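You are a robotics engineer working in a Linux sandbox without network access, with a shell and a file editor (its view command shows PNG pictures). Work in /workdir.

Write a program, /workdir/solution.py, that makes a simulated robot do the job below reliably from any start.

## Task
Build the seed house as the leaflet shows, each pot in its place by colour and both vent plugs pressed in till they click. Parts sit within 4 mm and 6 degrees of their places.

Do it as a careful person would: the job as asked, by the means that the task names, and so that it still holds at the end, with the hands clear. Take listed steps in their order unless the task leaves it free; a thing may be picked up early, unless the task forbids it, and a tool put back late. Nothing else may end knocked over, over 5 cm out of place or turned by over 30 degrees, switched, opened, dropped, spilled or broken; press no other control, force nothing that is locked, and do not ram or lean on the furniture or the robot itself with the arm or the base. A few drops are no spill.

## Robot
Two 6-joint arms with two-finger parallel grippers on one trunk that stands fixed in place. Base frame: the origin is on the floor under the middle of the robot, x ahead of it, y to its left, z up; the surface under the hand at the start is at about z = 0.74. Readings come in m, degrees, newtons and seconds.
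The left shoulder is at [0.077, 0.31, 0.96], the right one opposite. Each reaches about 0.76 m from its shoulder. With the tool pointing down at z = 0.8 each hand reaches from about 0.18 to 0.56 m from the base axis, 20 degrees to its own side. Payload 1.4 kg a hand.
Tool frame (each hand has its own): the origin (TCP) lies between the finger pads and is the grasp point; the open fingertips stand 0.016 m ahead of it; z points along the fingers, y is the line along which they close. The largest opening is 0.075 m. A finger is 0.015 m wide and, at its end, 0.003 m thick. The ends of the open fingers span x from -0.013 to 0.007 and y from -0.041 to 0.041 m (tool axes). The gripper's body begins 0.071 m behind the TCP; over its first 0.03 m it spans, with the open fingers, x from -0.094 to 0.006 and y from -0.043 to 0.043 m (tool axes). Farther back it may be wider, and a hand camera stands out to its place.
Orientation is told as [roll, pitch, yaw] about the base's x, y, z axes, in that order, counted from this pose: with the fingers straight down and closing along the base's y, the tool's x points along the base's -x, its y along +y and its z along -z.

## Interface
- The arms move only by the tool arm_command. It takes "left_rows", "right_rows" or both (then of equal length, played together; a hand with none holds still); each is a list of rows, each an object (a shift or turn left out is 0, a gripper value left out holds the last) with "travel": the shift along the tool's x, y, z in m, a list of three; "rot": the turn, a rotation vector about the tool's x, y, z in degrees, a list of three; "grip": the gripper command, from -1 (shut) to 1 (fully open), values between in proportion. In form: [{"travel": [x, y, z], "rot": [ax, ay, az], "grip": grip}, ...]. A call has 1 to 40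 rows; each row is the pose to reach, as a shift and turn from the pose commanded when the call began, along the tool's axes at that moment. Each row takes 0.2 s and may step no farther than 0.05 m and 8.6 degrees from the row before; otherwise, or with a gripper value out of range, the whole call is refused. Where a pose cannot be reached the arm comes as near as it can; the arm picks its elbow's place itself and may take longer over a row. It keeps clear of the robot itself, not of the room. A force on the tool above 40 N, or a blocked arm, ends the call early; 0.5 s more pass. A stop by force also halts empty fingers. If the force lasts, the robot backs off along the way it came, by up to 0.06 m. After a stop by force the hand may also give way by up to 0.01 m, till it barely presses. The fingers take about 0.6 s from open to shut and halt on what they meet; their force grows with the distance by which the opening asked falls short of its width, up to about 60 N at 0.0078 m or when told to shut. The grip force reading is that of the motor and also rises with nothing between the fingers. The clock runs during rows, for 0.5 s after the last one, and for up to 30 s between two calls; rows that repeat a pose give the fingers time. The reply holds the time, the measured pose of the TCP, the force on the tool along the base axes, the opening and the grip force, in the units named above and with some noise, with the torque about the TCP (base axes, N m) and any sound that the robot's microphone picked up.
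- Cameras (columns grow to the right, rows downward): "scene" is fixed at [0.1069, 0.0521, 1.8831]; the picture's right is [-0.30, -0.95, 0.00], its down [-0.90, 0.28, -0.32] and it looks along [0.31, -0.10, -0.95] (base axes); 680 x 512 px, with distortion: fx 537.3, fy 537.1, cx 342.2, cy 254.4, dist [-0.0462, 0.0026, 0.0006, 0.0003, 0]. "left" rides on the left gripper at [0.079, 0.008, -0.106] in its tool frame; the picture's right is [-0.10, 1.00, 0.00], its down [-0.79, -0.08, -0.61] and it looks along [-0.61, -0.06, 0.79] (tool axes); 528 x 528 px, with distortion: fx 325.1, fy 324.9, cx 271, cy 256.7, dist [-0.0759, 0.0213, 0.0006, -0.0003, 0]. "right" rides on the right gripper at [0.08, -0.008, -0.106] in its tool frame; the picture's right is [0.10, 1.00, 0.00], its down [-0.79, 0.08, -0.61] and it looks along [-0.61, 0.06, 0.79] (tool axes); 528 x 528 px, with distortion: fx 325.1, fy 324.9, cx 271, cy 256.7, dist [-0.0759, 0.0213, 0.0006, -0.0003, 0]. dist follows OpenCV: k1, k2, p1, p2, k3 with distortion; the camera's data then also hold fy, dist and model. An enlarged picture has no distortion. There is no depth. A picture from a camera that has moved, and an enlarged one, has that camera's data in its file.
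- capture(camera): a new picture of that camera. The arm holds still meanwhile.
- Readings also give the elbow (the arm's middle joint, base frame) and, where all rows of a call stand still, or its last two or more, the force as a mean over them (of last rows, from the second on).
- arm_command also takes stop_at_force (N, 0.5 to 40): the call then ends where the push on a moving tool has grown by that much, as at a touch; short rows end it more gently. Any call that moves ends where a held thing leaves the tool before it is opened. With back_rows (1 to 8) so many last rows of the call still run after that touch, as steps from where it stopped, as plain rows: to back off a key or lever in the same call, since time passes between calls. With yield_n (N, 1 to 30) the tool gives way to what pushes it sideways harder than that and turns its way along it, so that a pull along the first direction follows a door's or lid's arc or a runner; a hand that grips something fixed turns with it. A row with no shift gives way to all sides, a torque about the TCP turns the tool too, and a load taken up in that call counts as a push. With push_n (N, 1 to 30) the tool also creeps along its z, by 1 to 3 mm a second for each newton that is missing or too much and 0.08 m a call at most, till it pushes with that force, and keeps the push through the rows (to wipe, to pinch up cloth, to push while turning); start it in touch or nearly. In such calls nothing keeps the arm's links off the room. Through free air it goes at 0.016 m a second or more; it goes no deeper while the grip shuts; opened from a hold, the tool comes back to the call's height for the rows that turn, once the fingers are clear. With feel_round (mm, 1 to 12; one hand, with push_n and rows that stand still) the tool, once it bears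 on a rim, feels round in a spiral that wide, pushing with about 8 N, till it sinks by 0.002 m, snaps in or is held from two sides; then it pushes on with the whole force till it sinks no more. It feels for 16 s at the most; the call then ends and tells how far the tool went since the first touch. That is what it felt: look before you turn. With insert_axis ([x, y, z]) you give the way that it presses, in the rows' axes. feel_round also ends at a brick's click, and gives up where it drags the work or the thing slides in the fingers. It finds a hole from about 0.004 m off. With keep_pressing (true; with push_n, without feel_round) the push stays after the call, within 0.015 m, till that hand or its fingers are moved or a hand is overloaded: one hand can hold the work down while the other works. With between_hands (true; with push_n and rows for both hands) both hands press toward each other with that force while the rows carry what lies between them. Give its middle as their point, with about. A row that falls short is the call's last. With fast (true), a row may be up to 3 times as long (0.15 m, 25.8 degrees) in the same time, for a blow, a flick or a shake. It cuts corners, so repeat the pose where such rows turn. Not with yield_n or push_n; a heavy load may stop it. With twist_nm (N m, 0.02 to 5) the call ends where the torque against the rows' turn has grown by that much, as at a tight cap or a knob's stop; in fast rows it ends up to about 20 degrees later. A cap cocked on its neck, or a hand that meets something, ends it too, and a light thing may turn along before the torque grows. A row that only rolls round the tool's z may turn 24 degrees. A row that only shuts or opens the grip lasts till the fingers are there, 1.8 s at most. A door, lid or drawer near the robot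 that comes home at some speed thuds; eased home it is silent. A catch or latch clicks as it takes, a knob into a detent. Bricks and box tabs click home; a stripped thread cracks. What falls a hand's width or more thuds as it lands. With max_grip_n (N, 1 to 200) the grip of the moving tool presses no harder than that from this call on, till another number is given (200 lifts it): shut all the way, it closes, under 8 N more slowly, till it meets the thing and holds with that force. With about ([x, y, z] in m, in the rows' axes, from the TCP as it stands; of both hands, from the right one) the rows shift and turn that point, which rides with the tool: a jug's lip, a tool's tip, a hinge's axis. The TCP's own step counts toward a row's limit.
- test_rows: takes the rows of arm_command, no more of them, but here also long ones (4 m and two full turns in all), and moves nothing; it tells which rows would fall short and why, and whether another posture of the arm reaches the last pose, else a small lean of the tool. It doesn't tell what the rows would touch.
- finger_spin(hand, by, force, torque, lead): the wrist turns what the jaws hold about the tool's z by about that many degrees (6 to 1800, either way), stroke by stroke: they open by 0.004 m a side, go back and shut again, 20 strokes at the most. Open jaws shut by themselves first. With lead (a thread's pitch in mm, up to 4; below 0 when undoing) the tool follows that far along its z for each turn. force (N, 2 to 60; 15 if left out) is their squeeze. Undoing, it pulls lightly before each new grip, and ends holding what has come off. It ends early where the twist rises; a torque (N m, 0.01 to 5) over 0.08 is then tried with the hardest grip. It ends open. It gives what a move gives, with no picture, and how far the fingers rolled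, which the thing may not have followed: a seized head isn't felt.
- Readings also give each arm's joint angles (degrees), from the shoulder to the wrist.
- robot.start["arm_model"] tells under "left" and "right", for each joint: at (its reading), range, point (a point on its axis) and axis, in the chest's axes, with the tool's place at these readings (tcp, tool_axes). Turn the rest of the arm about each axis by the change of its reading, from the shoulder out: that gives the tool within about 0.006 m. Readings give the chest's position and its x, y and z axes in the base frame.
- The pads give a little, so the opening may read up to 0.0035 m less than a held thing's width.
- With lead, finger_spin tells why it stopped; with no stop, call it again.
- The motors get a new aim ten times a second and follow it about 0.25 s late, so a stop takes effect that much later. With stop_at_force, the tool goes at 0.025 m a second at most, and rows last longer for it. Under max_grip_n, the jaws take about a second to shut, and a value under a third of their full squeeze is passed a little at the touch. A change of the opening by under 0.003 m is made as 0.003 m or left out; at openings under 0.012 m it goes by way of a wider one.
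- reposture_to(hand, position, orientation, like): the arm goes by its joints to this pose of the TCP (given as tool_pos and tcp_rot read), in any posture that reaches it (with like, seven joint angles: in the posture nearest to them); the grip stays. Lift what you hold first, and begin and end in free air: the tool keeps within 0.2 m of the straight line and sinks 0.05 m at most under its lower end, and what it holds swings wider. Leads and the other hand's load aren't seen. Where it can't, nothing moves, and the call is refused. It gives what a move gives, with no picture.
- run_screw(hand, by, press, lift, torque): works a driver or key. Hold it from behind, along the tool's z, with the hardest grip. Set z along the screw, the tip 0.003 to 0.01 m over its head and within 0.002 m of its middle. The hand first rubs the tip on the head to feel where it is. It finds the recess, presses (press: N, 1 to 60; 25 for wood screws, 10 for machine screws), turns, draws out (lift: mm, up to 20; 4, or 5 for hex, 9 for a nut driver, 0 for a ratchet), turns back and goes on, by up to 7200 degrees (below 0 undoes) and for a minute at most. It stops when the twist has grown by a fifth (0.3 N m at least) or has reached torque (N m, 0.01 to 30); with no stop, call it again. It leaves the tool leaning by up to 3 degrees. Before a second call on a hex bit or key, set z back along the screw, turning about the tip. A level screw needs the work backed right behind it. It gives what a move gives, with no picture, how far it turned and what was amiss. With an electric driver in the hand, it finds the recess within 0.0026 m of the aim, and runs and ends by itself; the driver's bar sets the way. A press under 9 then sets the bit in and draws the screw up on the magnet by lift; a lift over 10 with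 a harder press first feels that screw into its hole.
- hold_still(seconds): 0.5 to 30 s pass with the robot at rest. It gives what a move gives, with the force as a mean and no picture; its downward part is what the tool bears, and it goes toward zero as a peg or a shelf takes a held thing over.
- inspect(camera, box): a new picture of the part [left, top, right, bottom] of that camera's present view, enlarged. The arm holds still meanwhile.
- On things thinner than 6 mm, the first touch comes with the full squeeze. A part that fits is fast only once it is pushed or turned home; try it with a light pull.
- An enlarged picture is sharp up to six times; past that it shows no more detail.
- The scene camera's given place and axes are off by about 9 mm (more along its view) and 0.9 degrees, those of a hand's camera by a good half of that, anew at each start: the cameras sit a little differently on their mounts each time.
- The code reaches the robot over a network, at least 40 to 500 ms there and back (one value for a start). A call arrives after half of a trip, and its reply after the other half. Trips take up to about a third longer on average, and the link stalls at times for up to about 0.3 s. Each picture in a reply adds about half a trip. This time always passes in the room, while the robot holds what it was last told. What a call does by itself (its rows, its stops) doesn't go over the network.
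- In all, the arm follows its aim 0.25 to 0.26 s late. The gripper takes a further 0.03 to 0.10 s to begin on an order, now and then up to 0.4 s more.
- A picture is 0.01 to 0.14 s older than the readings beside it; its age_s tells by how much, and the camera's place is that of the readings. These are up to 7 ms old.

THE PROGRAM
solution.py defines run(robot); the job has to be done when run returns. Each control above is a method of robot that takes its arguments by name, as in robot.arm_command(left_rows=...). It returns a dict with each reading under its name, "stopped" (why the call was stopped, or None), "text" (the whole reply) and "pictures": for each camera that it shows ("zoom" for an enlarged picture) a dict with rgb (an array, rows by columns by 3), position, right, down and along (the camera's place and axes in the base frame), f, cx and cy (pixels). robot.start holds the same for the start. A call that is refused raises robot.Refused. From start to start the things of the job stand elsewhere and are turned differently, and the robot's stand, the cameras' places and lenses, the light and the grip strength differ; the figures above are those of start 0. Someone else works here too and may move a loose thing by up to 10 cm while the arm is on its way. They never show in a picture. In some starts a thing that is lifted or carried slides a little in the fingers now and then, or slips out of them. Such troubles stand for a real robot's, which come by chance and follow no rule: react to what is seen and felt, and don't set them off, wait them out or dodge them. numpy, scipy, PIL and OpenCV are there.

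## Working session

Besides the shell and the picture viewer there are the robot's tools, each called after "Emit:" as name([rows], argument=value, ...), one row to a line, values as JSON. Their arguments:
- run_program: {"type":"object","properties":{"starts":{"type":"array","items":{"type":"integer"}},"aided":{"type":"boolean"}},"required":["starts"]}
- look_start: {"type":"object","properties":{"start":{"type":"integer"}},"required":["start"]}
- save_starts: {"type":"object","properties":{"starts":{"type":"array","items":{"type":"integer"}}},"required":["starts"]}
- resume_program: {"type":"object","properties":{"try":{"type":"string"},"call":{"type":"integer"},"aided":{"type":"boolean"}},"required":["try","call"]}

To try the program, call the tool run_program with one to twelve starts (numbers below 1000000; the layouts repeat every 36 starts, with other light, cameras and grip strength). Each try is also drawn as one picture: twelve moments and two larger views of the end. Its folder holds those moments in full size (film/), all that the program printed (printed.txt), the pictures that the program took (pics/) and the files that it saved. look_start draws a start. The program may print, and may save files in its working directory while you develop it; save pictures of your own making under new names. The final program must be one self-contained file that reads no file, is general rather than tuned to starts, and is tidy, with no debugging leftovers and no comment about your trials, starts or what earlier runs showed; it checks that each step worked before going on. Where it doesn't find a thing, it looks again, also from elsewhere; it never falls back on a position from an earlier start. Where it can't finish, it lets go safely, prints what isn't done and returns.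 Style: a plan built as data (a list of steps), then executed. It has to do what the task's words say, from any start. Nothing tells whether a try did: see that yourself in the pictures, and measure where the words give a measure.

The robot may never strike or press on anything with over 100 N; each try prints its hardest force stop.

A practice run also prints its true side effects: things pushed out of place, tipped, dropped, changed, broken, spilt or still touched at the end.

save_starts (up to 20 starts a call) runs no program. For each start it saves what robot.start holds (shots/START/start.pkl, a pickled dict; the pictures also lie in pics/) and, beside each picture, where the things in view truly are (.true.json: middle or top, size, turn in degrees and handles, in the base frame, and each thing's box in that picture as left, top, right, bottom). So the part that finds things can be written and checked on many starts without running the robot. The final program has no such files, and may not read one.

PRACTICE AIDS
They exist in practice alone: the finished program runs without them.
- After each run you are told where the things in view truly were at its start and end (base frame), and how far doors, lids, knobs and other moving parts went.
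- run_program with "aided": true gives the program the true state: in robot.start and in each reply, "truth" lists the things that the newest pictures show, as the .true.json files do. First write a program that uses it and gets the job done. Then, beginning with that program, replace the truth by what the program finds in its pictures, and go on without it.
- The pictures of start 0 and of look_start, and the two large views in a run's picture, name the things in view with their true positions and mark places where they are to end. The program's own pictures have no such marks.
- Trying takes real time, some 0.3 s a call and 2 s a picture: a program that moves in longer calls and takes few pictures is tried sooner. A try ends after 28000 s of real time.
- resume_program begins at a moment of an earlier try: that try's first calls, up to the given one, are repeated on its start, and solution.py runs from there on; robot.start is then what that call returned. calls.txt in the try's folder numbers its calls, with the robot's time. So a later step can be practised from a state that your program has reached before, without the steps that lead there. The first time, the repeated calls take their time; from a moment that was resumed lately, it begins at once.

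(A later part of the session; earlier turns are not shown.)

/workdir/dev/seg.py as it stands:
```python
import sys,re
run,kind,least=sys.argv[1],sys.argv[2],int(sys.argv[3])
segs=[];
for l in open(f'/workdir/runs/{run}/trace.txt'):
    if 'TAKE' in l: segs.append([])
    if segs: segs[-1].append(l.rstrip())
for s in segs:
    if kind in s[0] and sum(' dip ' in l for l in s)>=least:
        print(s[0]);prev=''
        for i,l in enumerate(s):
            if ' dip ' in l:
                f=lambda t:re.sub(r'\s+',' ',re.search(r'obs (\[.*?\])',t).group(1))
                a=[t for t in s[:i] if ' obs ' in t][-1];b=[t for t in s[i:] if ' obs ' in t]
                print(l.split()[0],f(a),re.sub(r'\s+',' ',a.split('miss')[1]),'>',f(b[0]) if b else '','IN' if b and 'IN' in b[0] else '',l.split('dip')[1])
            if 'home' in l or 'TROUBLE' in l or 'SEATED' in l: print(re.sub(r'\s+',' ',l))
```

```bash
cd /workdir && cat src/i_choices.py; sed -n 112,325p src/f_world.py
```

```text
# ---------------------------------------------------------------- choosing hands, grips and places

def risk(spare, scale, slack):
    """A cost that is 1 with nothing to spare, fades with more, soars in the slack, then bars."""
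    cost = np.exp(-np.maximum(spare, 0) / scale) - 6 * np.minimum(spare, 0) / slack
    return np.where(spare < -slack, np.inf, cost)


def joint_risk(arm, joints):
    spare = np.minimum(joints - arm.errors[:6] - JOINT_LOW, JOINT_HIGH - joints + arm.errors[:6])
    return risk(spare.min(0) - 3, 4, 1.5).sum(-1) + 0.03 * norm(joints[0, ..., 4:] / [60, 90]) ** 2


def reach(arm, kind, poses, grips, inserting):
    """By turn and grip, joint angles to and from a part in these poses, and their risk."""
    tools = kind.alike(poses[..., None, :, :])[..., None, :, :] @ grips
    lift = kind.depth + 0.02 if inserting else LIFT
    joints = arm.joints_for(np.array([tools, backed(tools), raised(tools, lift)]))
    cost = joint_risk(arm, joints)
    if inserting:  # a nearly stretched arm is too clumsy for it
        cost += risk(joints[2, ..., 2] - (42 if kind in PANES else 28), 4, 8)
    return joints, cost


def obstruction(world, thing, pose, eyes):
    """The share of a thing's height that pots and posts hide from each of these eyes."""
    height = thing.kind.blocks[0].size[2]
    points = apply(pose, lattice([0], [0], np.linspace(0.3, 1, 4) * height))
    rays = points + np.linspace(0.1, 0.7, 9)[:, None, None, None] * (eyes[:, None] - points)
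    return np.any([other.distance(rays) < 0.002 for other in world.resting([thing])
                   if other.kind in (POT, POST)], (0, 1)).mean(-1)


def mistrust(arm, tools):
    """A cost for tool poses like those in which this arm has had trouble."""
    strides = [stride(setback, tools) for setback in arm.setbacks]
    return sum(0.6 * np.exp(-(far / 0.1) ** 4 - (angle / 25) ** 2) for far, angle in strides)


def access(world, arm, thing, pose, grips, inserting=False):
    """The risk, by turn and grip, of having the hand at a thing that is in this pose."""
    joints, cost = reach(arm, thing.kind, pose, grips, inserting)
    usable = np.isfinite(cost)
    at, before, above = joints[:, usable]
    gaps = [world.gaps(arm, station, thing.kind.opening, but=[thing])
            for station in (at, (at + before) / 2, before, above)]
    cost[usable] += risk(np.min(gaps, 0) - 0.0015, 0.003, 0.003).sum(0)
    if usable.any():
        cost[usable] += mistrust(arm, arm.tool_at(at))
        if not inserting:
            eyes = (arm.tool_at(before) @ arm.mount)[:, :3, 3]
            cost[usable] += 0.8 * obstruction(world, thing, pose, eyes) ** 2
    return cost


def awkwardness(grips):
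    """A cost for grips that lean, lie off the middle or run across."""
    return (0.15 * (tilt(grips @ DOWN) / 45) ** 2 + 2 * norm(grips[:, :2, 3])
            + 0.4 * np.abs(grips[:, 0, 1]))


def rough_risks(world, kind, poses, inserting):
    """By arm, pose and grip, the risk to the joints alone at the best turn."""
    return np.array([np.concatenate([reach(arm, kind, chunk, kind.grips, inserting)[1].min(-2)
                                     for chunk in np.array_split(poses, len(poses) // 50 + 1)])
                     for arm in world.arms.values()])


def rough_transfers(kind, taking, placing):
    """The least risk, over arms and grips, from each place of taking to each of placing."""
    return np.array([(start[:, None] + placing + awkwardness(kind.grips)).min((0, 2))
                     for start in taking.swapaxes(0, 1)])


def cheapest_matching(costs):
    """The least sum over all ways to give each column a row of its own."""
    rows, columns = costs.shape[:2]
    return np.min([sum(costs[row, column] for column, row in enumerate(chosen))
                   for chosen in itertools.permutations(range(rows), columns)], 0)


@dataclass
class Transfer:
    cost: float
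    arm: Arm
    thing: Thing
    grip: np.ndarray
    goal: np.ndarray


def transfers(world, things, goals, inserting):
    """The best way to take each thing to each goal, as rows of things."""
    kind, options = things[0].kind, []
    grips = kind.alike(np.eye(4))[:, None] @ kind.grips
    for arm in world.arms.values():
        taking = [(thing, access(world, arm, thing, thing.pose, kind.grips)) for thing in things]
        placing = [(goal, access(world, arm, things[0], goal, kind.grips, inserting).min(0))
                   for goal in goals]
        options.append([])
        for (thing, start), (goal, end) in itertools.product(taking, placing):
            costs = start + end + awkwardness(kind.grips)
            grip = grips[np.unravel_index(np.argmin(costs), costs.shape)]
            options[-1].append(Transfer(costs.min(), arm, thing, grip, goal))
    best = [min(both, key=lambda option: option.cost) for both in zip(*options)]
    return np.array(best).reshape(len(things), len(goals))


def best_turn(world, arm, goal, inserting):
    """Of the poses in which the load would look as in the goal, the one the arm does best."""
    costs = access(world, arm, arm.load, goal, inverse(arm.in_hand)[None], inserting)[:, 0]
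    return costs.min(), arm.load.kind.alike(goal)[np.argmin(costs)]


def free_spots(world, thing, keep_off=()):
    """Poses on the bare table, well away from other things and from these poses of the base."""
    (near, right), (far, left) = world.table
    points = lattice(np.arange(near + 0.02, far - 0.02, 0.025),
                     np.arange(right + 0.02, left - 0.02, 0.025), [TABLE + 0.02])
    others = world.resting([thing]) + [Thing(BASE, pose) for pose in keep_off]
    room = np.min([other.distance(points) for other in others], 0)
    room -= max(thing.kind.blocks[0].size[:2]) / 2
    return standing(*points[room > 0.025, :2].T), np.exp((0.025 - room[room > 0.025]) / 0.015)


def detour(world, thing, seat, keep_off=()):
    """The best transfer to a spot on the table from which the thing can be taken to the seat."""
    kind = thing.kind
    spots, costs = free_spots(world, thing, keep_off)
    there = rough_risks(world, kind, spots, False)
    costs += rough_transfers(kind, rough_risks(world, kind, thing.pose[None], False), there)[0]
    placing = np.array([access(world, arm, thing, seat, kind.grips, True).min(0, keepdims=True)
                        for arm in world.arms.values()])
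    onward = rough_transfers(kind, there, placing)[:, 0]
    order = np.argsort(costs + onward)[:8]
    options = transfers(world, [thing], spots[order], False)[0] if len(order) else []
    for option, index in zip(options, order):
        option.cost += onward[index]
    return min(options, key=lambda option: option.cost, default=Transfer(np.inf, *[None] * 4))


def next_transfer(world, things, seats):
    """Which thing to take to which seat first, so that the others can follow."""
    kind = things[0].kind
    options = transfers(world, things, seats, True)
    taking = rough_risks(world, kind, np.array([thing.pose for thing in things]), False)
    later = rough_transfers(kind, taking, rough_risks(world, kind, np.array(seats), True))
    ranks = [option.cost - 0.5 * norm(option.goal[:3, 3] - option.arm.root)
             + cheapest_matching(np.delete(np.delete(np.minimum(later, 5), row, 0), column, 1))
             for (row, column), option in np.ndenumerate(options)]
    return options.flat[np.argmin(ranks)]


def base_paths(start, goal):
    """Paths of poses to the goal, turning either way, early or late, straight or in a bow."""
    share = np.linspace(0, 1, 10)
    paces = [share, share ** 3, 1 - (1 - share) ** 3]
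    (x, y), (ahead, aside) = start[:2, 3], (goal - start)[:2, 3]
    turning = (heading(goal) - heading(start)) % 180
    return np.array([standing(x + ahead * x_pace, y + aside * y_pace + bow * np.sin(np.pi * share),
                              heading(start) + angle * yaw_pace)
                     for bow in (0, 0.03, 0.06)
                     for angle in (turning, turning - 180) if abs(angle) < 125
                     for x_pace, y_pace, yaw_pace in itertools.product(paces, repeat=3)])


def in_the_way(world, paths):
    """For each small loose thing, which of the base's paths come too near it."""
    return {thing: BASE.blocks[0].distance(apply(inverse(paths), thing.pose[:3, 3])).min(-1) < 0.036
            for thing in world.things if thing.kind.round and not thing.built_in}


def rough_site_costs(world, sites, jobs):
    """For each pose of the base, roughly the risk of taking these jobs' parts to their seats."""
    total = np.zeros(len(sites))
    for kind, places in reversed(jobs):
        live = np.flatnonzero(np.isfinite(total))
        taking = np.array([[access(world, arm, thing, thing.pose, kind.grips).min(0)
                            for thing in world.all(kind)] for arm in world.arms.values()])
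        costs = [rough_transfers(kind, taking, rough_risks(world, kind, sites[live] @ place, True))
                 for place in places]
        total[live] += cheapest_matching(np.stack(costs, 1))
    return total


def site_cost(world, site, jobs):
    """The same for one pose, with the growing house in the hands' way."""
    world, total = world.with_only(world.things + [Thing(BASE, site)]), 0.0
    for kind, places in jobs:
        options = transfers(world, world.all(kind), site @ places, True)
        total += cheapest_matching(np.array([[option.cost for option in row] for row in options]))
        world.things = world.resting(world.all(kind))
        world.things += [Thing(kind, site @ place) for place in places]
    return total


def base_gaps(things, poses, height=0.02):
    """By thing and pose of the base, the distance from the thing to the base's rim."""
    rim = apply(poses, frame_points(*BASE_SIZE[:2], height, 0.02))
    return np.array([thing.distance(rim).min(-1) for thing in things])


def choose_slide(world, goal, fixed):
    """The cost and the arm, grip and path of the best way to slide the base to this pose."""
    paths = base_paths(world.base.pose, goal)
    gaps = base_gaps(fixed, paths)
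    wanted = np.minimum(gaps[..., :1] + 0.002 * np.arange(paths.shape[1]) - 0.002, 0.012)
    paths = paths[(gaps > wanted).all((0, 2))]
    costs = (0.2 * sum(in_the_way(world, paths).values())
             + stride(paths[:, :-1], paths[:, 1:])[0].sum(1)
             + np.ptp(np.unwrap(heading(paths), period=360), 1) / 500)
    grips = (BASE.alike(np.eye(4))[:, None] @ BASE.grips).reshape(-1, 4, 4)
    loose = [thing for thing in world.things if thing not in fixed]
    best = np.inf, None
    for index, arm in itertools.product(np.argsort(costs)[:4], world.arms.values()):
        tools = paths[index][:, None] @ grips
        joints = arm.joints_for(np.concatenate([tools, backed(tools[[0, -1]])]))
        risks = costs[index] + 0.5 * (joint_risk(arm, joints) + awkwardness(grips))
        for grip in np.argsort(risks)[:6]:
            if (risks[grip] < best[0]
                    and world.gaps(arm, joints[:, grip], BASE.opening, but=loose).min() > 0.01):
                best = risks[grip], (arm, grips[grip], paths[index])
    return best


def choose_site(world, jobs):
    """How the base had best be slid: an arm, its grip and a path, or None to leave it."""
    fixed = [thing for thing in world.resting([world.base]) if not thing.kind.round]
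    sites = standing(*lattice(np.arange(0.26, 0.53, 0.015), np.arange(-0.16, 0.23, 0.02),
                              np.arange(0, 180, 10)).T)
    sites = np.concatenate([[world.base.pose], sites])
    edge = world.table[0][0]
    overhang = np.maximum(edge - apply(sites, rectangle(*BASE_SIZE[:2]))[..., 0].min(1), 0)
    usable = (overhang < 0.55 * (sites[:, 0, 3] - edge)) & (base_gaps(fixed, sites).min(0) > 0.012)
    usable[0] = True
    sites, overhang = sites[usable], overhang[usable]
    crowding = np.exp(-base_gaps(fixed, sites, 0.09) / 0.015).T @ [
        0.3 if thing.kind in MARKS else 3 for thing in fixed]
    nuisance = 40 * overhang + crowding
    cleared = world.with_only(fixed)
    costs = rough_site_costs(cleared, sites, jobs) + nuisance
    best, checked = (site_cost(cleared, sites[0], jobs) + nuisance[0], None), 0
    for index in np.argsort(costs)[:150]:
        if costs[index] + 0.5 < best[0] and (checked < 5 or best[0] > costs[index] + 2):
            cost, slide = choose_slide(world, sites[index], fixed)
            if costs[index] + 0.4 + cost < best[0]:
                cost += site_cost(cleared, sites[index], jobs) + nuisance[index] + 0.4
                best, checked = min(best, (cost, slide), key=lambda option: option[0]), checked + 1
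    return best[1]




@dataclass(eq=False)
class Thing:
    kind: Kind
    pose: np.ndarray
    hue: float = 0.0
    colour: str = ''
    built_in: bool = False
    clicked: bool = False
    lost: bool = False

    def __str__(self):
        return f'{self.colour} {self.kind.name}'.strip()

    def missing(self):
        """Notes that the thing has to be looked for, and gives the trouble to raise."""
        self.lost = True
        return Trouble(f'the {self} is not where it was')

    def distance(self, points):
        local = apply(inverse(self.pose), points)
        return np.min([block.distance(local) for block in self.kind.blocks], 0)


PARKED = np.array([40, -5, 108, 65, 0, 0])


def arm_balls(arm, joints, opening, carried=None):
    """Middles and radii of balls over the arm, the hand and what it carries."""
    frames = link_frames(arm.root, joints)
    hand = hand_balls(opening) if carried is None else np.vstack([hand_balls(opening), carried])
    fore = [(x, 0, ELBOW_RISE) for x in np.linspace(0.03, FOREARM + 0.01, 7)] + [(0, 0, 0)]
    middles = np.concatenate([apply(frames[-1], hand[:, :3]), apply(frames[2], fore),
                              apply(frames[3], [(0.03, 0, 0), (0.07, 0, 0.03)]),
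                              apply(frames[1], [(0, 0, z) for z in (0, 0.07, 0.14, 0.2)])], -2)
    return middles, np.r_[hand[:, 3], [0.042] * 14]


def joint_line(first, second):
    count = int(np.abs(second - first) @ [0.5, 0.5, 0.4, 0.3, 0.3, 0.15] / 1.2) + 3
    return np.linspace(first, second, count)


def lifted(arm, joints, height, stray=0.0):
    """Joint angles with the hand higher up, drawn in where it would not reach."""
    pose = shift(z=height) @ arm.tool_at(joints)
    inward = unit((arm.root - pose[:3, 3]) * [1, 1, 0])
    options = arm.joints_for(shift(*np.outer(inward, [0, 0.03, 0.06, 0.1])) @ pose)
    return np.clip(options[np.argmax(options[:, 2] > 30)] + stray, JOINT_LOW + 5, JOINT_HIGH - 5)


def simple_ways(arm, start, goal):
    """Corners of ways that go straight, or up and over."""
    yield [start, goal]
    for height in (0.04, 0.08, 0.13, 0.19):
        up, middle, over = (lifted(arm, q, height) for q in (start, (start + goal) / 2, goal))
        for between in ([up], [over], [middle], [up, over]):
            yield [start, *between, goal]


def grown_ways(arm, start, goal, safe, random, effort):
    """Corners of ways found by growing safe chains of moves from both ends till they meet."""
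    trees = [[start]], [[goal]]
    for tree in itertools.islice(itertools.cycle(trees), effort):
        moves = tree[random.integers(len(tree))]
        stray = random.normal(size=6) * random.uniform(0, 10)
        corner = lifted(arm, moves[-1], random.uniform(0, 0.09), stray)
        if len(moves) < 5 and safe(moves[-1], corner):
            tree.append([*moves, corner])
            if safe(trees[0][-1][-1], trees[1][-1][-1]):
                corners = trees[0][-1] + trees[1][-1][::-1]
                for index in range(len(corners) - 2, 0, -1):
                    if safe(corners[index - 1], corners[index + 1]):
                        del corners[index]
                yield corners


class World:
    """What is known about the things on the table, and how to move the arms among them."""

    def __init__(self, robot):
        self.robot = robot
        self.arms = {side: Arm(robot, side) for side in SIDE}
        self.things = [Thing(fixture('platform', (0.286, 0.886, 0.088)), shift(0.025, 0, 0.8)),
                       Thing(fixture('mast', (0.08, 0.08, 0.7)), shift(-0.04, 0, 0.88))]
        self.things += [Thing(UNSEEN, standing(0.55, 0.1)), Thing(FAR_SIDE, standing(0.78, 0.1))]
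        self.base, self.table = None, None
        self.random = np.random.default_rng(0)

    def all(self, kind):
        return [thing for thing in self.things if thing.kind is kind]

    def with_only(self, things):
        """A world to plan in that has these things in it."""
        world = copy.copy(self)
        world.things = things
        return world

    def other(self, arm):
        return self.arms['left' if arm.side == 'right' else 'right']

    def loaded_arm(self):
        return next((arm for arm in self.arms.values() if arm.load), None)

    def progress(self):
        return sum(thing.built_in + thing.clicked for thing in self.things)

    def resting(self, but=()):
        held = [arm.load for arm in self.arms.values()]
        return [thing for thing in self.things if thing not in held and thing not in but]

    def carried_balls(self, arm):
        if arm.load is not None:
            balls = arm.load.kind.balls()
            return np.c_[apply(arm.in_hand, balls[:, :3]), balls[:, 3]]

    def gaps(self, arm, joints, opening, carried=None, but=()):
        """By joint angles, the arm's distances to the table, its own upper part and each thing."""
        middles, radii = arm_balls(arm, joints, opening, carried)
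        hand = np.flatnonzero(radii[:-14])
        folded = norm(middles[:, hand, None] - middles[:, None, -4:]) - radii[hand, None] - 0.058
        gaps = [(middles[..., 2] - radii).min(1) - TABLE, folded.min((1, 2))]
        for thing in self.resting(but):
            near = np.flatnonzero((thing.distance(middles[:, ::6]) - radii[::6]).min(1) < 0.11)
            gaps.append(np.full(len(joints), 0.06))
            gaps[-1][near] = (thing.distance(middles[near]) - radii).min(1)
        return np.minimum(gaps, 0.06)

    def clearance(self, arm, joints, opening, carried=None):
        return np.minimum(self.gaps(arm, joints, opening, carried).min(0),
                          self.arms_gap(arm, joints, self.other(arm).joints))

    def arms_gap(self, arm, joints, their_joints):
        """Distance to the other arm, less a margin for the fingers and for both arms' errors."""
        ours, radii = arm_balls(arm, joints, OPENING)
        theirs, sizes = arm_balls(self.other(arm), their_joints, OPENING)
        gaps = norm(ours[:, radii > 0, None] - theirs[sizes > 0]) - sizes[sizes > 0]
        return (gaps - radii[radii > 0, None]).min((1, 2)) - 0.035

    def route(self, arm, goal, opening, effort=900):
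        """Straight joint paths that lead to the goal and keep clear of everything, or None."""
        start, carried = arm.joints, self.carried_balls(arm)
        ends = self.clearance(arm, np.array([start, goal]), opening, carried)

        def safe(first, second):
            path = joint_line(first, second)
            tips = arm.tool_at(path)[:, :3, 3]
            wanted = np.min([end + 0.15 * norm(tips - arm.tool_at(joints)[:3, 3]) - 0.003
                             for end, joints in zip(ends, (start, goal))], 0)
            return all((self.clearance(arm, path[offset::4], opening, carried)
                        > np.minimum(wanted, 0.022)[offset::4]).all()
                       for offset in range(min(4, len(path))))

        for corners in itertools.chain(simple_ways(arm, start, goal),
                                       grown_ways(arm, start, goal, safe, self.random, effort)):
            if all(map(safe, corners, corners[1:])):
                return list(map(joint_line, corners, corners[1:]))
        return None

    def travel(self, arm, goal, opening=None):
        """Takes the arm to these joint angles through free air."""
        legs = self.route(arm, goal, max(opening or 0, arm.opening))
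        if not legs:
            raise Trouble(f'the {arm.side} arm finds no free way')
        arm.follow(legs, opening=opening, rest=2)

    def park(self, arm):
        """Takes the arm out of the other's way."""
        goal = PARKED * [SIDE[arm.side], 1, 1, 1, 1, 1]
        if np.abs(arm.joints - goal).max() > 8:
            self.travel(arm, goal)

    def blinds(self, but):
        """Solids of all things but some."""
        return [solid for thing in self.things if thing not in but
                for solid in placed(thing.kind.shape.solids, thing.pose, 0.001)]

    def look(self, arm, close_ups=()):
        """A picture from the hand, followed by enlargements around groups of points."""
        pictures = [arm.look()]
        for points in close_ups:
            pixels = pictures[0].project(points)
            half = np.clip(np.ptp(pixels, axis=0).max() / 2 + 12, 48, 200)
            middle = np.clip((pixels.min(0) + pixels.max(0)) / 2, half, pictures[0].size - 1 - half)
            pictures.append(arm.look([*middle - half, *middle + half]))
        other = self.other(arm)
        for picture in pictures:
            picture.blinds += other.solids()
        for holder in (arm, other):
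            if holder.load:
                holder.load.pose = holder.tool @ holder.in_hand
        return pictures

    def measure(self, thing, pictures, doubt, tries=4):
        """Fits a thing where it is believed to be, allowing for the camera's own error.

        The pots in the base hide much of it, so they are sought along with it.
        """
        shape, pose = thing.kind.shape, thing.pose
        carry = adjoint(inverse(pose) @ pictures[0].pose)
        doubt = thing.kind.doubt(doubt + carry @ pictures[0].doubt @ carry.T)
        group = [thing] + [pot for pot in self.all(POT) if pot.built_in and thing is self.base]
        if len(group) == 1:
            return fit_pose(pictures, shape, pose, doubt, self.blinds(group), tries)
        potted = joined([(part.kind.shape, inverse(pose) @ part.pose) for part in group])
        rough = fit_pose(pictures, potted, pose, doubt, self.blinds(group), tries)
        return refine_pose(pictures, shape, rough.pose, pose, doubt, self.blinds([thing]))

    def register(self, pictures, doubt):
        """Corrects the pictures' pose by the base, which is taken to be where it is believed."""
        fit = self.measure(self.base, pictures, doubt)
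        if not fit.good:
            raise self.base.missing()
```

```bash
cd /workdir && python3 dev/seg.py 050_start167 post 6 | cut -c1-150 | head -50; python3 dev/seg.py 050_start157 post 6 | cut -c1-150;  python3 dev/seg.py 050_start154 post 6 | cut -c1-150
```

```text
 206 TAKE post right cost 0.08 lean 30 [ 0.39 -0.4 ] -> [0.44 0.07 0.75]
284 [ 4.3 2.6 6.6 1.5 -0.2 0.3]  [2.6 0.9 0.2] > [ 6.3 2. -0.4 1. 0.3 0.3]   [-6.6 -5.9  2.6]
310 [ 3.5 1.1 5.3 0.8 -0.3 0. ]  [ 2.1 -0.3 0. ] > [ 1.5 -0.4 -3. 0. 1.4 0.3] IN  [-7.5 -7.5  1.6]
 312 home False [-3.7 1.8 19.9 0.2 -0.3 0.5]
367 [ 4.3 2.8 7.1 0.9 -0.8 0.4]  [2.6 0.9 0.3] > [ 5.1 2. -0.4 0.2 0.5 0.5]   [-5.5 -5.6  4.7]
405 [ 3.6 1. 3.8 1. -0.7 0.3]  [ 2.6 -0. 0.2] > [ 4. 0.9 0.1 0.4 -0.4 0.4]   [-0.3  0.2  3.7]
 407 TROUBLE the post does not go in
 449 TROUBLE the right arm fell short: stopped in row 2 (right hand): the force on the tool passed its limit at 40 N (the readings are from after the 
511 [ 5.3 -1.9 5.7 0.3 0.8 -0.9]  [ 3.3 -0.4 -0.6] > [ 7.5 -0.4 -0.4 0.8 1.5 -0.9]   [-0.6 -1.6  6.1]
572 [ 4.8 -4.3 8.4 -0.7 2.3 -0.8]  [ 1.8 -2.1 -0.6] > [ 3.2 -1.4 -2. 0. 2.9 -0.9]   [-4.7 -6.4  3.8]
 618 TROUBLE the post does not go in
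686 [ 3.4 -1.3 5. -3.8 -3.1 -0.7]  [ 2.2 0.1 -0.4] > [ 6.8 -1.1 -0.4 -3.6 -3.6 -0.7]   [-4.6 -4.4  3.4]
703 [ 2.4 -1.6 4.5 -1.7 -1.1 -0.8]  [ 1.4 -0.3 -0.5] > [ 1.1 -0.1 -1.7 -1.2 0.3 -0.9]   [-10.   -7.8   0.9]
775 [ 5. -2.3 7.4 -5. -3.7 -0.8]  [ 3.3 -0.2 -0.5] > [ 4.1 -0.4 -0.1 -4.3 -3. -0.9]   [-7.1 -5.2  3.6]
824 [ 3. -1.2 5.1 -3.3 -2. -0.9]  [ 1.8 0.3 -0.6] > [ 2.2 0.2 -2.4 -2.7 -1.4 -1. ]   [-6.6 -5.5  2.9]
 846 TROUBLE the post does not go in
897 [ 4.5 -4.5 4.6 -1.3 1.1 -1.6]  [ 3.1 -1.5 -1. ] > [ 6.1 -1.3 0.4 -0.6 1.2 -1.8]   [-5.8 -4.2  7.4]
940 [ 3.2 -4.7 5.7 -2.4 1.4 -0.5]  [ 1.3 -1.1 -0.3] > [ 3.5 -1.8 -0.4 -1. 2.1 -1. ]   [-4.5 -3.8 11. ]
973 [ 4.6 -5. 7.3 -2.4 1.8 -0.9]  [ 2.2 -0.4 -0.6] > [ 4.6 0.9 -0.7 -0.5 2.7 -0.9]   [-3.6 -2.8  9.4]
 987 TROUBLE the post does not go in
1005 [ 1.1 -4.5 6.4 -1.1 0.4 -0.6]  [ 0.3 -1.5 -0.4] > [ 2.3 0.2 -1.8 0.1 1. -1. ]   [-0.1 -0.9  4.9]
1010 [ 1.8 -2.6 6.6 -1.2 0.7 0.4]  [0.9 0.4 0.3] > [ 3.3 -1. -0.4 -0.1 0.9 -0. ]   [-5.3 -2.   5.4]
1056 [ 3.7 -2.5 6.8 -2.7 1.3 -0.6]  [ 2.8 0.7 -0.4] > [ 4. 1.5 -3.4 -1.1 2. -0.7] IN  [-5.9 -2.4  4.5]
1058 home False [-0.5 -0. 18.4 -0.5 -0.2 -1.2]
1097 [ 4.2 -2.5 4.7 -0.5 1.5 -0.9]  [ 3.5 -0.3 -0.6] > [ 6.1 -0. 0.3 0.4 1.4 -0.9]   [-4.1 -2.5  5.9]
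1130 TROUBLE the post does not go in
1168 [ 4.7 -0.9 4.7 -1.1 -2.1 -0.6]  [ 3. 0.3 -0.4] > [ 7.4 -1.3 -0.4 -0.8 -1.5 -0.6]   [-3.7 -5.8  5.7]
1220 [ 3.5 -3.4 4.1 -1.1 -0.6 -1.2]  [ 2. -2.3 -0.8] > [ 3.7 -0.2 -0.1 -0.3 0.2 -1.2]   [-1.5 -2.4  6.6]
1255 [ 4.8 -1.4 4.5 -0.6 -1. -0.6]  [ 3.1 -0.2 -0.4] > [ 4.8 -0.6 -0.1 -0.1 -0.4 -0.8]   [-5.  -6.4  5.5]
1261 TROUBLE the post does not go in
1330 [ 3.4 0.1 4.6 0.3 -0.2 -0.3]  [ 2.3 1.4 -0.2] > [ 6. 0.2 -0.4 0.5 0.6 -0.3]   [-4.1 -3.2  3.3]
1379 [ 3.7 -1.7 4. -0.3 -0. -0.7]  [ 2.8 -0.6 -0.5] > [ 1.4 0.6 -11.5 0.7 1.1 -0.6] IN  [-7.9 -4.9 -0.7]
1381 home True [-3.9 -1.7 1.1 -0. 0.2 -0.4]
1384 SEATED post [-0.1 0.2 0.7 -0.1 -0.5 -0.7]
1454 TAKE post right cost 0.02 lean 10 [ 0.49 -0.39] -> [ 0.29 -0.14  0.75]
1497 [ 5.5 1.8 4.6 1.2 -1.1 -0.3]  [ 2.6 0.2 -0.2] > [ 5.2 0.6 -0.3 0.6 0.4 0.5]   [-5.3 -2.2  9.1]
1533 [ 5.2 2.3 4.2 1.2 -1.2 -0.3]  [ 2.6 0.9 -0.2] > [ 2.8 1.4 0.5 0.3 0.9 -0. ]   [-4.3 -1.5  8.4]
1558 [ 5. 1.7 3.3 1.2 -1.9 0.2]  [3. 0.5 0.1] > [ 4. 1. 0. 0.5 -0.7 0.3]   [-4.7 -2.2  9.8]
1566 TROUBLE the post does not go in
1595 [ 5.2 -3.4 4.9 -1.9 -0.3 0.3]  [ 3.1 -0.6 0.2] > [ 4.5 -2. 0.6 -0.8 0.2 0.4]   [-2.9 -4.   8.9]
1622 [ 5.1 -3.1 4.7 -2.4 0.8 0.3]  [ 3. -0.4 0.2] > [ 4.6 -1. -0.4 -1.2 1.9 0.2]   [-3.  -3.2 10.7]
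1652 TROUBLE the post does not go in
1666 [ 2.7 -2.7 4.7 -1. 0. 0.4]  [ 1.8 -0.6 0.2] > [ 5.4 -0.3 -1. -0.3 -0. 0.4]   [-7.3 -2.2  3.9]
1706 [ 3.3 -1.8 3.5 -0.6 0.2 -0.4]  [ 2.6 -0.2 -0.3] > [ 3.7 -0.8 0.7 0.2 0.4 -0.3]   [-7.7 -3.2  3.4]
1735 [ 3.4 -2.9 3.5 -1.3 0.2 -0.1]  [ 2.7 -1.4 -0.1] > [ 3.9 -1.9 0.7 -0.8 0.3 0.1]   [-5.  -3.6  6.5]
1768 [ 3.9 -3.4 5.2 -1.1 0.6 -0.3]  [ 2.8 -1.1 -0.2] > [ 3.6 -1.9 0.7 -0.3 0.7 -0.1]   [-6.3 -2.2  5.1]
1770 TROUBLE the post does not go in
1804 [ 4.6 1.3 3.6 -0.2 0.6 0.3]  [3. 0.7 0.2] > [ 4.6 1.1 -0.3 -0.5 1.2 0.3]   [-7.7 -2.2  4.1]
1834 TROUBLE the right arm fell short: stopped in row 2 (right hand): the force on the tool passed its limit at 40 N (the readings are from after the 
1849 [ 0.7 2.9 3.9 1.3 0.3 -0.1]  [ 1.3 1.1 -0.1] > [ 0.8 0.1 -6.2 0.3 0.2 -0.4] IN  [-1.1  0.9  1.1]
 159 TAKE post right cost 0.03 lean 5 [ 0.43 -0.24] -> [ 0.41 -0.    0.75]
172 [ 1.8 2.1 6.6 0.7 -0.4 -0. ]  [-0.5 0.5 -0. ] > [-0.9 -0.3 -3.8 -0.3 0.6 0.1] IN  [-7.3 -6.   1. ]
 174 home False [-0.6 -0.4 18.1 0.4 -0.5 0. ]
179 [ 1.2 1.1 6.4 0.5 -0.5 -0.1]  [-1. -0.5 -0. ] > [ 1.2 -0.1 -1.9 -0.2 0.1 -0.2]   [-4.3 -3.3  2.2]
183 [ 1.6 0.8 5.6 0.5 -0.7 -0.1]  [-0.4 -0.6 -0.1] > [ 1.1 -0.4 -2.1 -0.1 0.1 -0.1]   [1.9 1.3 4.4]
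193 [ 2.6 2.3 6.9 0.9 -0.7 -0.1]  [ 0.1 0.6 -0. ] > [ 1. -0.3 -1.9 0.1 -0.1 0.1]   [-6.3 -5.9  2.1]
200 [0.4 1.7 4.7 0.2 0.1 0.1]  [-1.3 0.5 0. ] > [ 0.2 -0.5 -2. -0.4 0.1 0. ]   [-7.  -4.9  2.3]
204 [1.5 0.1 4.3 0.4 0. 0.2]  [-0.1 -1. 0.2] > [ 0.3 -0.3 -2.9 -0.2 0.9 0.4] IN  [-12.   -8.3   2. ]
 206 home False [ 1.3 -0.4 19.5 0.6 -0.8 0.2]
216 [ 1.1 3.4 5.7 0.6 -1.2 -0.1]  [-1. 1.9 -0. ] > [ 1.8 2.7 -0.4 0.3 -0.7 -0.2]   [-5.2 -5.1  4.2]
221 [ 0.7 -0.2 6.1 0.6 -0.7 0. ]  [-1.5 -1.7 0. ] > [ 0.4 -0.4 -1.8 0.3 -0.3 0.1]   [-6.8 -5.   2.1]
226 [ 3.1 2.2 7.4 0.8 -0.6 -0.3]  [ 0.4 0.3 -0.2] > [ 0.1 -0.5 -2.2 -0.1 0.5 -0.3]   [-2.  -2.5  3.6]
232 [ 0.6 1.9 5.2 0.6 -1.1 0.1]  [-1.2 0.5 0.1] > [ 0.7 -0.3 -2.1 0.1 -0.9 0.1]   [-5.8 -4.7  3.1]
238 [ 1.9 1.4 6.6 0.5 -1.1 0.1]  [-0.4 -0.2 0. ] > [ 0.9 -0.5 -2.3 -0.2 -0.4 0.5]   [-2.4 -1.9  5. ]
245 [ 1.7 2.5 5. 0.4 -0.6 -0. ]  [-0.1 1.2 -0. ] > [ 0.6 -0.4 -1.6 -0.4 0.2 0.1]   [-6.6 -5.6  2.1]
249 [ 1.2 0.8 6. 0.4 -1. -0.3]  [-0.9 -0.7 -0.2] > [ 0.4 -0.6 -1.6 -0.2 -0. -0.1]   [-9.3 -7.   1.2]
255 [ 3.2 2.6 8.1 0.7 -1. -0.2]  [ 0.3 0.6 -0.1] > [ 0.4 -0.4 -2.1 -0.3 0.4 0. ]   [-6.9 -4.7  2.7]
 257 TROUBLE the post does not go in
271 [ 3.2 -2.3 6.1 -0.6 -1.7 -0.9]  [ 0.3 -0.4 -0.6] > [-0.5 -0.1 -7.6 0.4 -0.2 -0.7] IN  [-3.9 -5.  -1. ]
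 273 home True [-0.9 -0.8 1.2 -0.1 -0. -0. ]
 276 SEATED post [-0.1 -0.1 0.1 0. -0.3 -0.2]
 294 TAKE post right cost 0.11 lean 25 [ 0.32 -0.24] -> [0.24 0.19 0.75]
311 [ 1.1 2.7 5.1 1.1 -0.4 0.3]  [0.3 1. 0.2] > [ 0.2 1.9 0.5 1.3 -0.2 0.3]   [-1.7 -2.5  4.2]
315 [-0. 1.2 6.2 0.5 0. -0.1]  [-1. -0.8 -0. ] > [-0.6 -0.4 -0.9 -0.1 0.3 -0.2]   [-1.9 -6.   2.8]
325 [-0. 1.9 5.4 1.3 0.1 -0.4]  [-0.8 0.1 -0.3] > [-0.4 -0.5 -0.7 0.7 0.4 -0.9]   [-3.7 -9.7  1.7]
331 [ 0.4 3.1 5.2 0.9 -0.3 0.2]  [-0.4 1.4 0.1] > [-0.6 -0.3 -1. -0.1 0. 0.4]   [-0.9 -2.3  3.3]
339 [-0.2 1.1 4.1 0.4 -0.2 0.1]  [-0.8 -0.3 0.1] > [-0.5 -0.4 -1.1 -0.2 -0.1 -0. ]   [-3.4 -8.   2.6]
343 [ 0.5 1.3 5.3 1. -0.1 0.6]  [-0.3 -0.5 0.4] > [-0.4 -0.1 -1.3 0.5 0.1 0.2]   [-2.  -4.1  1.6]
354 [ 1.4 3.7 5.6 0.8 -0.4 0.2]  [0.5 1.9 0.1] > [ 0.3 4.1 -0.4 0.8 -0.1 0.1]   [-2.7 -5.8  5. ]
363 [-0.2 0.2 4.6 0.1 -0.5 0.1]  [-0.9 -1.3 0.1] > [-0.8 -1.2 -1. -0.2 -0. -0.1]   [-3.8 -9.5  2.3]
377 [ 0.8 1.8 5. 0.6 -0.5 0.4]  [0. 0.1 0.2] > [-0.6 1.5 -3. 0.2 -0. 0.3] IN  [-2.7 -7.3  1.6]
 379 home False [-0.5 1.1 18.2 0.5 -0.3 0.1]
399 [-0.8 1.9 3.8 2.4 -0.1 -0.6]  [-1.4 0.6 -0.4] > [-1.3 3.8 -0.4 2. -0. -0.7]   [-3.3 -8.4  4. ]
409 [ 0.6 0.2 4.9 0.9 -0.2 -0.2]  [-0.2 -1.4 -0.2] > [ 0.1 -0.1 -1.7 0. -0.2 -0.1]   [-0.6 -2.9  2.3]
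415 [ 1.1 3. 6.1 0.9 -0.2 0.3]  [0.2 1. 0.2] > [-0.4 0.3 -2.5 -0.4 0.1 0.3]   [-3.2 -8.1  1.8]
424 [-0.6 1.6 5.5 1. 0. -0.1]  [-1.5 -0.2 -0.1] > [-0.3 -0. -2.2 -0.1 -0. -0. ]   [-2.8 -8.1  2.2]
435 [ 0.5 0.8 3.6 0.3 -0.2 0.2]  [-0.1 -0.4 0.2] > [-0.5 0.6 -3.6 0.3 -0. 0.4] IN  [-3.8 -6.1  2.2]
 437 home False [-0.2 0.2 11.8 0.5 -0.2 0.2]
 458 TROUBLE the post does not go in
477 [ 1.1 2.5 5.5 1. -0.5 0.2]  [0.2 0.6 0.1] > [ 0.4 3.3 -0.4 0.6 -0.5 0.3]   [-1.5 -4.9  1.9]
482 [ 0.5 2.4 5.4 0.8 -0.1 0.1]  [-0.4 0.6 0.1] > [-0.6 1.1 -4.8 -0.2 0.3 0.1] IN  [-2.  -4.7  0.6]
 484 home True [-0.1 0.6 9.4 0.1 0. -0.1]
 487 SEATED post [-0. -0.2 2.1 1.4 0.4 0. ]
 197 TAKE post right cost 0.06 lean 25 [ 0.41 -0.43] -> [0.46 0.01 0.75]
211 [-1.2 -1. 6. -0.2 0.4 0.2]  [0.5 0.5 0.1] > [ 0.1 -0.3 -1.6 0.3 -0.5 -0. ]   [-2.7 -3.1  2.3]
218 [-0.4 -1.3 4.5 -0.7 0.4 -0. ]  [ 0.9 -0.2 -0. ] > [ 0.1 -0.3 -1.9 0. -0.3 -0.2]   [-2.5 -2.7  2.1]
225 [-0.7 -0.3 5. -0.4 0.4 0. ]  [0.8 1. 0. ] > [ 0.4 -0.3 -1.9 0.2 -0.4 0. ]   [-5.2 -4.   1.8]
233 [-0.2 -1.3 5.4 -0.4 0.1 0.1]  [1.4 0. 0.1] > [ 0.3 -0.2 -1.8 0.2 -0.5 -0. ]   [-0.4 -0.1  2.3]
237 [-2.6 -0.7 6.5 -0.3 0.7 0.1]  [-0.7 0.9 0.1] > [ 0.3 -0.2 -1.6 0.6 -0.6 0.1]   [-5.9 -5.2  1.7]
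243 [-0.1 -2.9 6.5 -0.9 0.6 -0.7]  [ 1.8 -1.2 -0.5] > [ 0.3 -0. -0.9 0.2 -0. -1. ]   [-6.9 -5.8  2.9]
263 [-2.2 -1.7 8.2 0. -0. -0.1]  [ 0.2 0.3 -0.1] > [ 0.5 -0. -5.8 0.9 -0.9 -0.1] IN  [-8.9 -8.1 -0.1]
 265 home True [ 0.3 -1.3 1.6 0.1 -0.1 0.2]
 268 SEATED post [-0.2 0.2 1.3 -0.2 0.3 -0.7]
```

```bash
cd /workdir && grep -v " fit \|STATE\| obs \| dip \|closed\|let go" runs/050_start167/trace.txt | cut -c1-170 | awk '$1>190' | head -90; grep -H "FOUND" runs/0[345]*/trace.txt | cut -c6-100
```

```text
 203    home True [-1.4  0.1  3.   0.1 -0.1  0.3]
 206   SEATED orange pot [ 0.5 -0.8  0.4  0.4  0.2 -0. ]
 206 STEP stand the posts in their sockets cpu 88
 206 TAKE post right cost 0.08 lean 30 [ 0.39 -0.4 ] -> [0.44 0.07 0.75]
 312    home False [-3.7  1.8 19.9  0.2 -0.3  0.5]
 407   TROUBLE the post does not go in
 448   ! arm_command stopped in row 2 (right hand): the force on the tool passed its limit at 40 N (the readings are from after the stop); the commanded pose is now the m
 449   ! reposture_to None ['stops so far: 1, the hardest at 40 N']
 449   TROUBLE the right arm fell short: stopped in row 2 (right hand): the force on the tool passed its limit at 40 N (the readings are from after the stop); the command
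 450   ! hold_still None ['stops so far: 1, the hardest at 40 N']
 451   ! hold_still None ['stops so far: 1, the hardest at 40 N']
 452   ! arm_command None ['stops so far: 1, the hardest at 40 N']
 454   ! arm_command None ['stops so far: 1, the hardest at 40 N']
 455   ! arm_command None ['stops so far: 1, the hardest at 40 N']
 457   ! arm_command None ['stops so far: 1, the hardest at 40 N']
 458   ! arm_command None ['stops so far: 1, the hardest at 40 N']
 459   ! arm_command None ['stops so far: 1, the hardest at 40 N']
 460   ! arm_command None ['stops so far: 1, the hardest at 40 N']
 462   ! arm_command None ['stops so far: 1, the hardest at 40 N']
 463   ! arm_command None ['stops so far: 1, the hardest at 40 N']
 464   ! arm_command None ['stops so far: 1, the hardest at 40 N']
 465   ! arm_command None ['stops so far: 1, the hardest at 40 N']
 467   ! arm_command None ['stops so far: 1, the hardest at 40 N']
 468   ! arm_command None ['stops so far: 1, the hardest at 40 N']
 469   ! arm_command None ['stops so far: 1, the hardest at 40 N']
 470   ! arm_command None ['stops so far: 1, the hardest at 40 N']
 472   ! arm_command None ['stops so far: 1, the hardest at 40 N']
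 473   ! arm_command None ['stops so far: 1, the hardest at 40 N']
 474   ! arm_command None ['stops so far: 1, the hardest at 40 N']
 475   ! arm_command None ['stops so far: 1, the hardest at 40 N']
 476   ! arm_command None ['stops so far: 1, the hardest at 40 N']
 478   ! arm_command None ['stops so far: 1, the hardest at 40 N']
 479   ! arm_command None ['stops so far: 1, the hardest at 40 N']
 480   ! arm_command None ['stops so far: 1, the hardest at 40 N']
 481   ! arm_command None ['stops so far: 1, the hardest at 40 N']
 482   ! arm_command None ['stops so far: 1, the hardest at 40 N']
 483   ! arm_command None ['stops so far: 1, the hardest at 40 N']
 485   ! arm_command None ['stops so far: 1, the hardest at 40 N']
 486   ! arm_command None ['stops so far: 1, the hardest at 40 N']
 487   ! arm_command None ['stops so far: 1, the hardest at 40 N']
 488   ! arm_command None ['stops so far: 1, the hardest at 40 N']
 490   ! arm_command None ['stops so far: 1, the hardest at 40 N']
 491   ! arm_command None ['stops so far: 1, the hardest at 40 N']
 492   ! arm_command None ['stops so far: 1, the hardest at 40 N']
 493   ! arm_command None ['stops so far: 1, the hardest at 40 N']
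 494   ! arm_command None ['stops so far: 1, the hardest at 40 N']
 496   ! arm_command None ['stops so far: 1, the hardest at 40 N']
 497   ! arm_command None ['stops so far: 1, the hardest at 40 N']
 498   ! arm_command None ['stops so far: 1, the hardest at 40 N']
 499   ! arm_command None ['stops so far: 1, the hardest at 40 N']
 500   ! arm_command None ['stops so far: 1, the hardest at 40 N']
 501   ! arm_command None ['stops so far: 1, the hardest at 40 N']
 503   ! arm_command None ['stops so far: 1, the hardest at 40 N']
 504   ! arm_command None ['stops so far: 1, the hardest at 40 N']
 505   ! arm_command None ['stops so far: 1, the hardest at 40 N']
 506   ! arm_command None ['stops so far: 1, the hardest at 40 N']
 507   ! arm_command None ['stops so far: 1, the hardest at 40 N']
 508   ! arm_command None ['stops so far: 1, the hardest at 40 N']
 509   ! arm_command None ['stops so far: 1, the hardest at 40 N']
 511   ! arm_command None ['stops so far: 1, the hardest at 40 N']
 513   ! arm_command None ['stops so far: 1, the hardest at 40 N']
 514   ! arm_command None ['stops so far: 1, the hardest at 40 N']
 515   ! arm_command None ['stops so far: 1, the hardest at 40 N']
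 516   ! arm_command None ['stops so far: 1, the hardest at 40 N']
 518   ! arm_command None ['stops so far: 1, the hardest at 40 N']
 519   ! arm_command None ['stops so far: 1, the hardest at 40 N']
 520   ! arm_command None ['stops so far: 1, the hardest at 40 N']
 521   ! arm_command None ['stops so far: 1, the hardest at 40 N']
 523   ! arm_command None ['stops so far: 1, the hardest at 40 N']
 524   ! arm_command None ['stops so far: 1, the hardest at 40 N']
 526   ! arm_command None ['stops so far: 1, the hardest at 40 N']
 527   ! arm_command None ['stops so far: 1, the hardest at 40 N']
 528   ! arm_command None ['stops so far: 1, the hardest at 40 N']
 529   ! arm_command None ['stops so far: 1, the hardest at 40 N']
 530   ! arm_command None ['stops so far: 1, the hardest at 40 N']
 532   ! arm_command None ['stops so far: 1, the hardest at 40 N']
 533   ! arm_command None ['stops so far: 1, the hardest at 40 N']
 534   ! arm_command None ['stops so far: 1, the hardest at 40 N']
 535   ! arm_command None ['stops so far: 1, the hardest at 40 N']
 536   ! arm_command None ['stops so far: 1, the hardest at 40 N']
 537   ! arm_command None ['stops so far: 1, the hardest at 40 N']
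 538   ! arm_command None ['stops so far: 1, the hardest at 40 N']
 540   ! arm_command None ['stops so far: 1, the hardest at 40 N']
 541   ! arm_command None ['stops so far: 1, the hardest at 40 N']
 542   ! arm_command None ['stops so far: 1, the hardest at 40 N']
 543   ! arm_command None ['stops so far: 1, the hardest at 40 N']
 545   ! arm_command None ['stops so far: 1, the hardest at 40 N']
 546   ! arm_command None ['stops so far: 1, the hardest at 40 N']
 547   ! arm_command None ['stops so far: 1, the hardest at 40 N']
 549   ! arm_command None ['stops so far: 1, the hardest at 40 N']
033_start7/trace.txt: 191   FOUND post [0.208, -0.417, 0.74] 0.0
033_start7/trace.txt: 324   FOUND post [0.205, -0.447, 0.74] 0.0
033_start7/trace.txt: 356   FOUND post [0.231, -0.546, 0.74] 0.0
033_start7/trace.txt: 406   FOUND post [0.214, -0.203, 0.74] 0.0
034_start37/trace.txt: 678   FOUND plug [0.34, -0.01, 0.869] 0.0
034_start43/trace.txt: 367   FOUND long pane [0.448, -0.309, 0.746] 0.0
034_start43/trace.txt: 373   FOUND long pane [0.442, -0.309, 0.746] 1.0
034_start43/trace.txt: 379   FOUND long pane [0.445, -0.311, 0.746] 1.0
034_start43/trace.txt: 385   FOUND long pane [0.443, -0.312, 0.746] 1.0
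034_start43/trace.txt: 391   FOUND long pane [0.444, -0.309, 0.746] 1.0
034_start43/trace.txt: 397   FOUND long pane [0.445, -0.311, 0.746] 1.0
034_start43/trace.txt: 403   FOUND long pane [0.446, -0.312, 0.747] 0.0
034_start43/trace.txt: 574   FOUND short pane [0.449, -0.286, 0.746] 0.0
034_start43/trace.txt: 580   FOUND short pane [0.45, -0.285, 0.747] 1.0
034_start43/trace.txt: 586   FOUND short pane [0.444, -0.286, 0.747] 1.0
034_start43/trace.txt: 592   FOUND short pane [0.447, -0.286, 0.747] 1.0
034_start43/trace.txt: 598   FOUND short pane [0.445, -0.288, 0.746] 1.0
034_start47/trace.txt: 750   FOUND roof [0.513, 0.599, 0.74] 0.0
034_start55/trace.txt: 624   FOUND plug [0.396, 0.147, 0.869] 0.0
034_start56/trace.txt: 505   FOUND plug [0.448, 0.42, 0.74] 0.0
039_start101/trace.txt: 425   FOUND roof [0.445, 0.373, 0.74] 0.0
039_start48/trace.txt: 454   FOUND base [0.363, 0.001, 0.739] 0.0
039_start61/trace.txt:  83   FOUND blue pot [0.423, 0.441, 0.74] 0.0
039_start79/trace.txt: 136   FOUND blue pot [0.256, 0.239, 0.74] 0.0
039_start94/trace.txt: 136   FOUND blue pot [0.336, 0.223, 0.74] 0.0
050_start146/trace.txt: 104   FOUND orange pot [0.389, 0.288, 0.74] 0.0
050_start149/trace.txt: 473   FOUND base [0.337, -0.021, 0.739] 0.0
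050_start152/trace.txt: 469   FOUND plug [0.615, 0.274, 0.74] 0.0
050_start160/trace.txt:  78   FOUND base [0.289, -0.034, 0.74] 0.0
050_start160/trace.txt: 147   FOUND base [0.287, -0.031, 0.742] 0.0
050_start160/trace.txt: 284   FOUND base [0.288, -0.033, 0.742] 0.0
```

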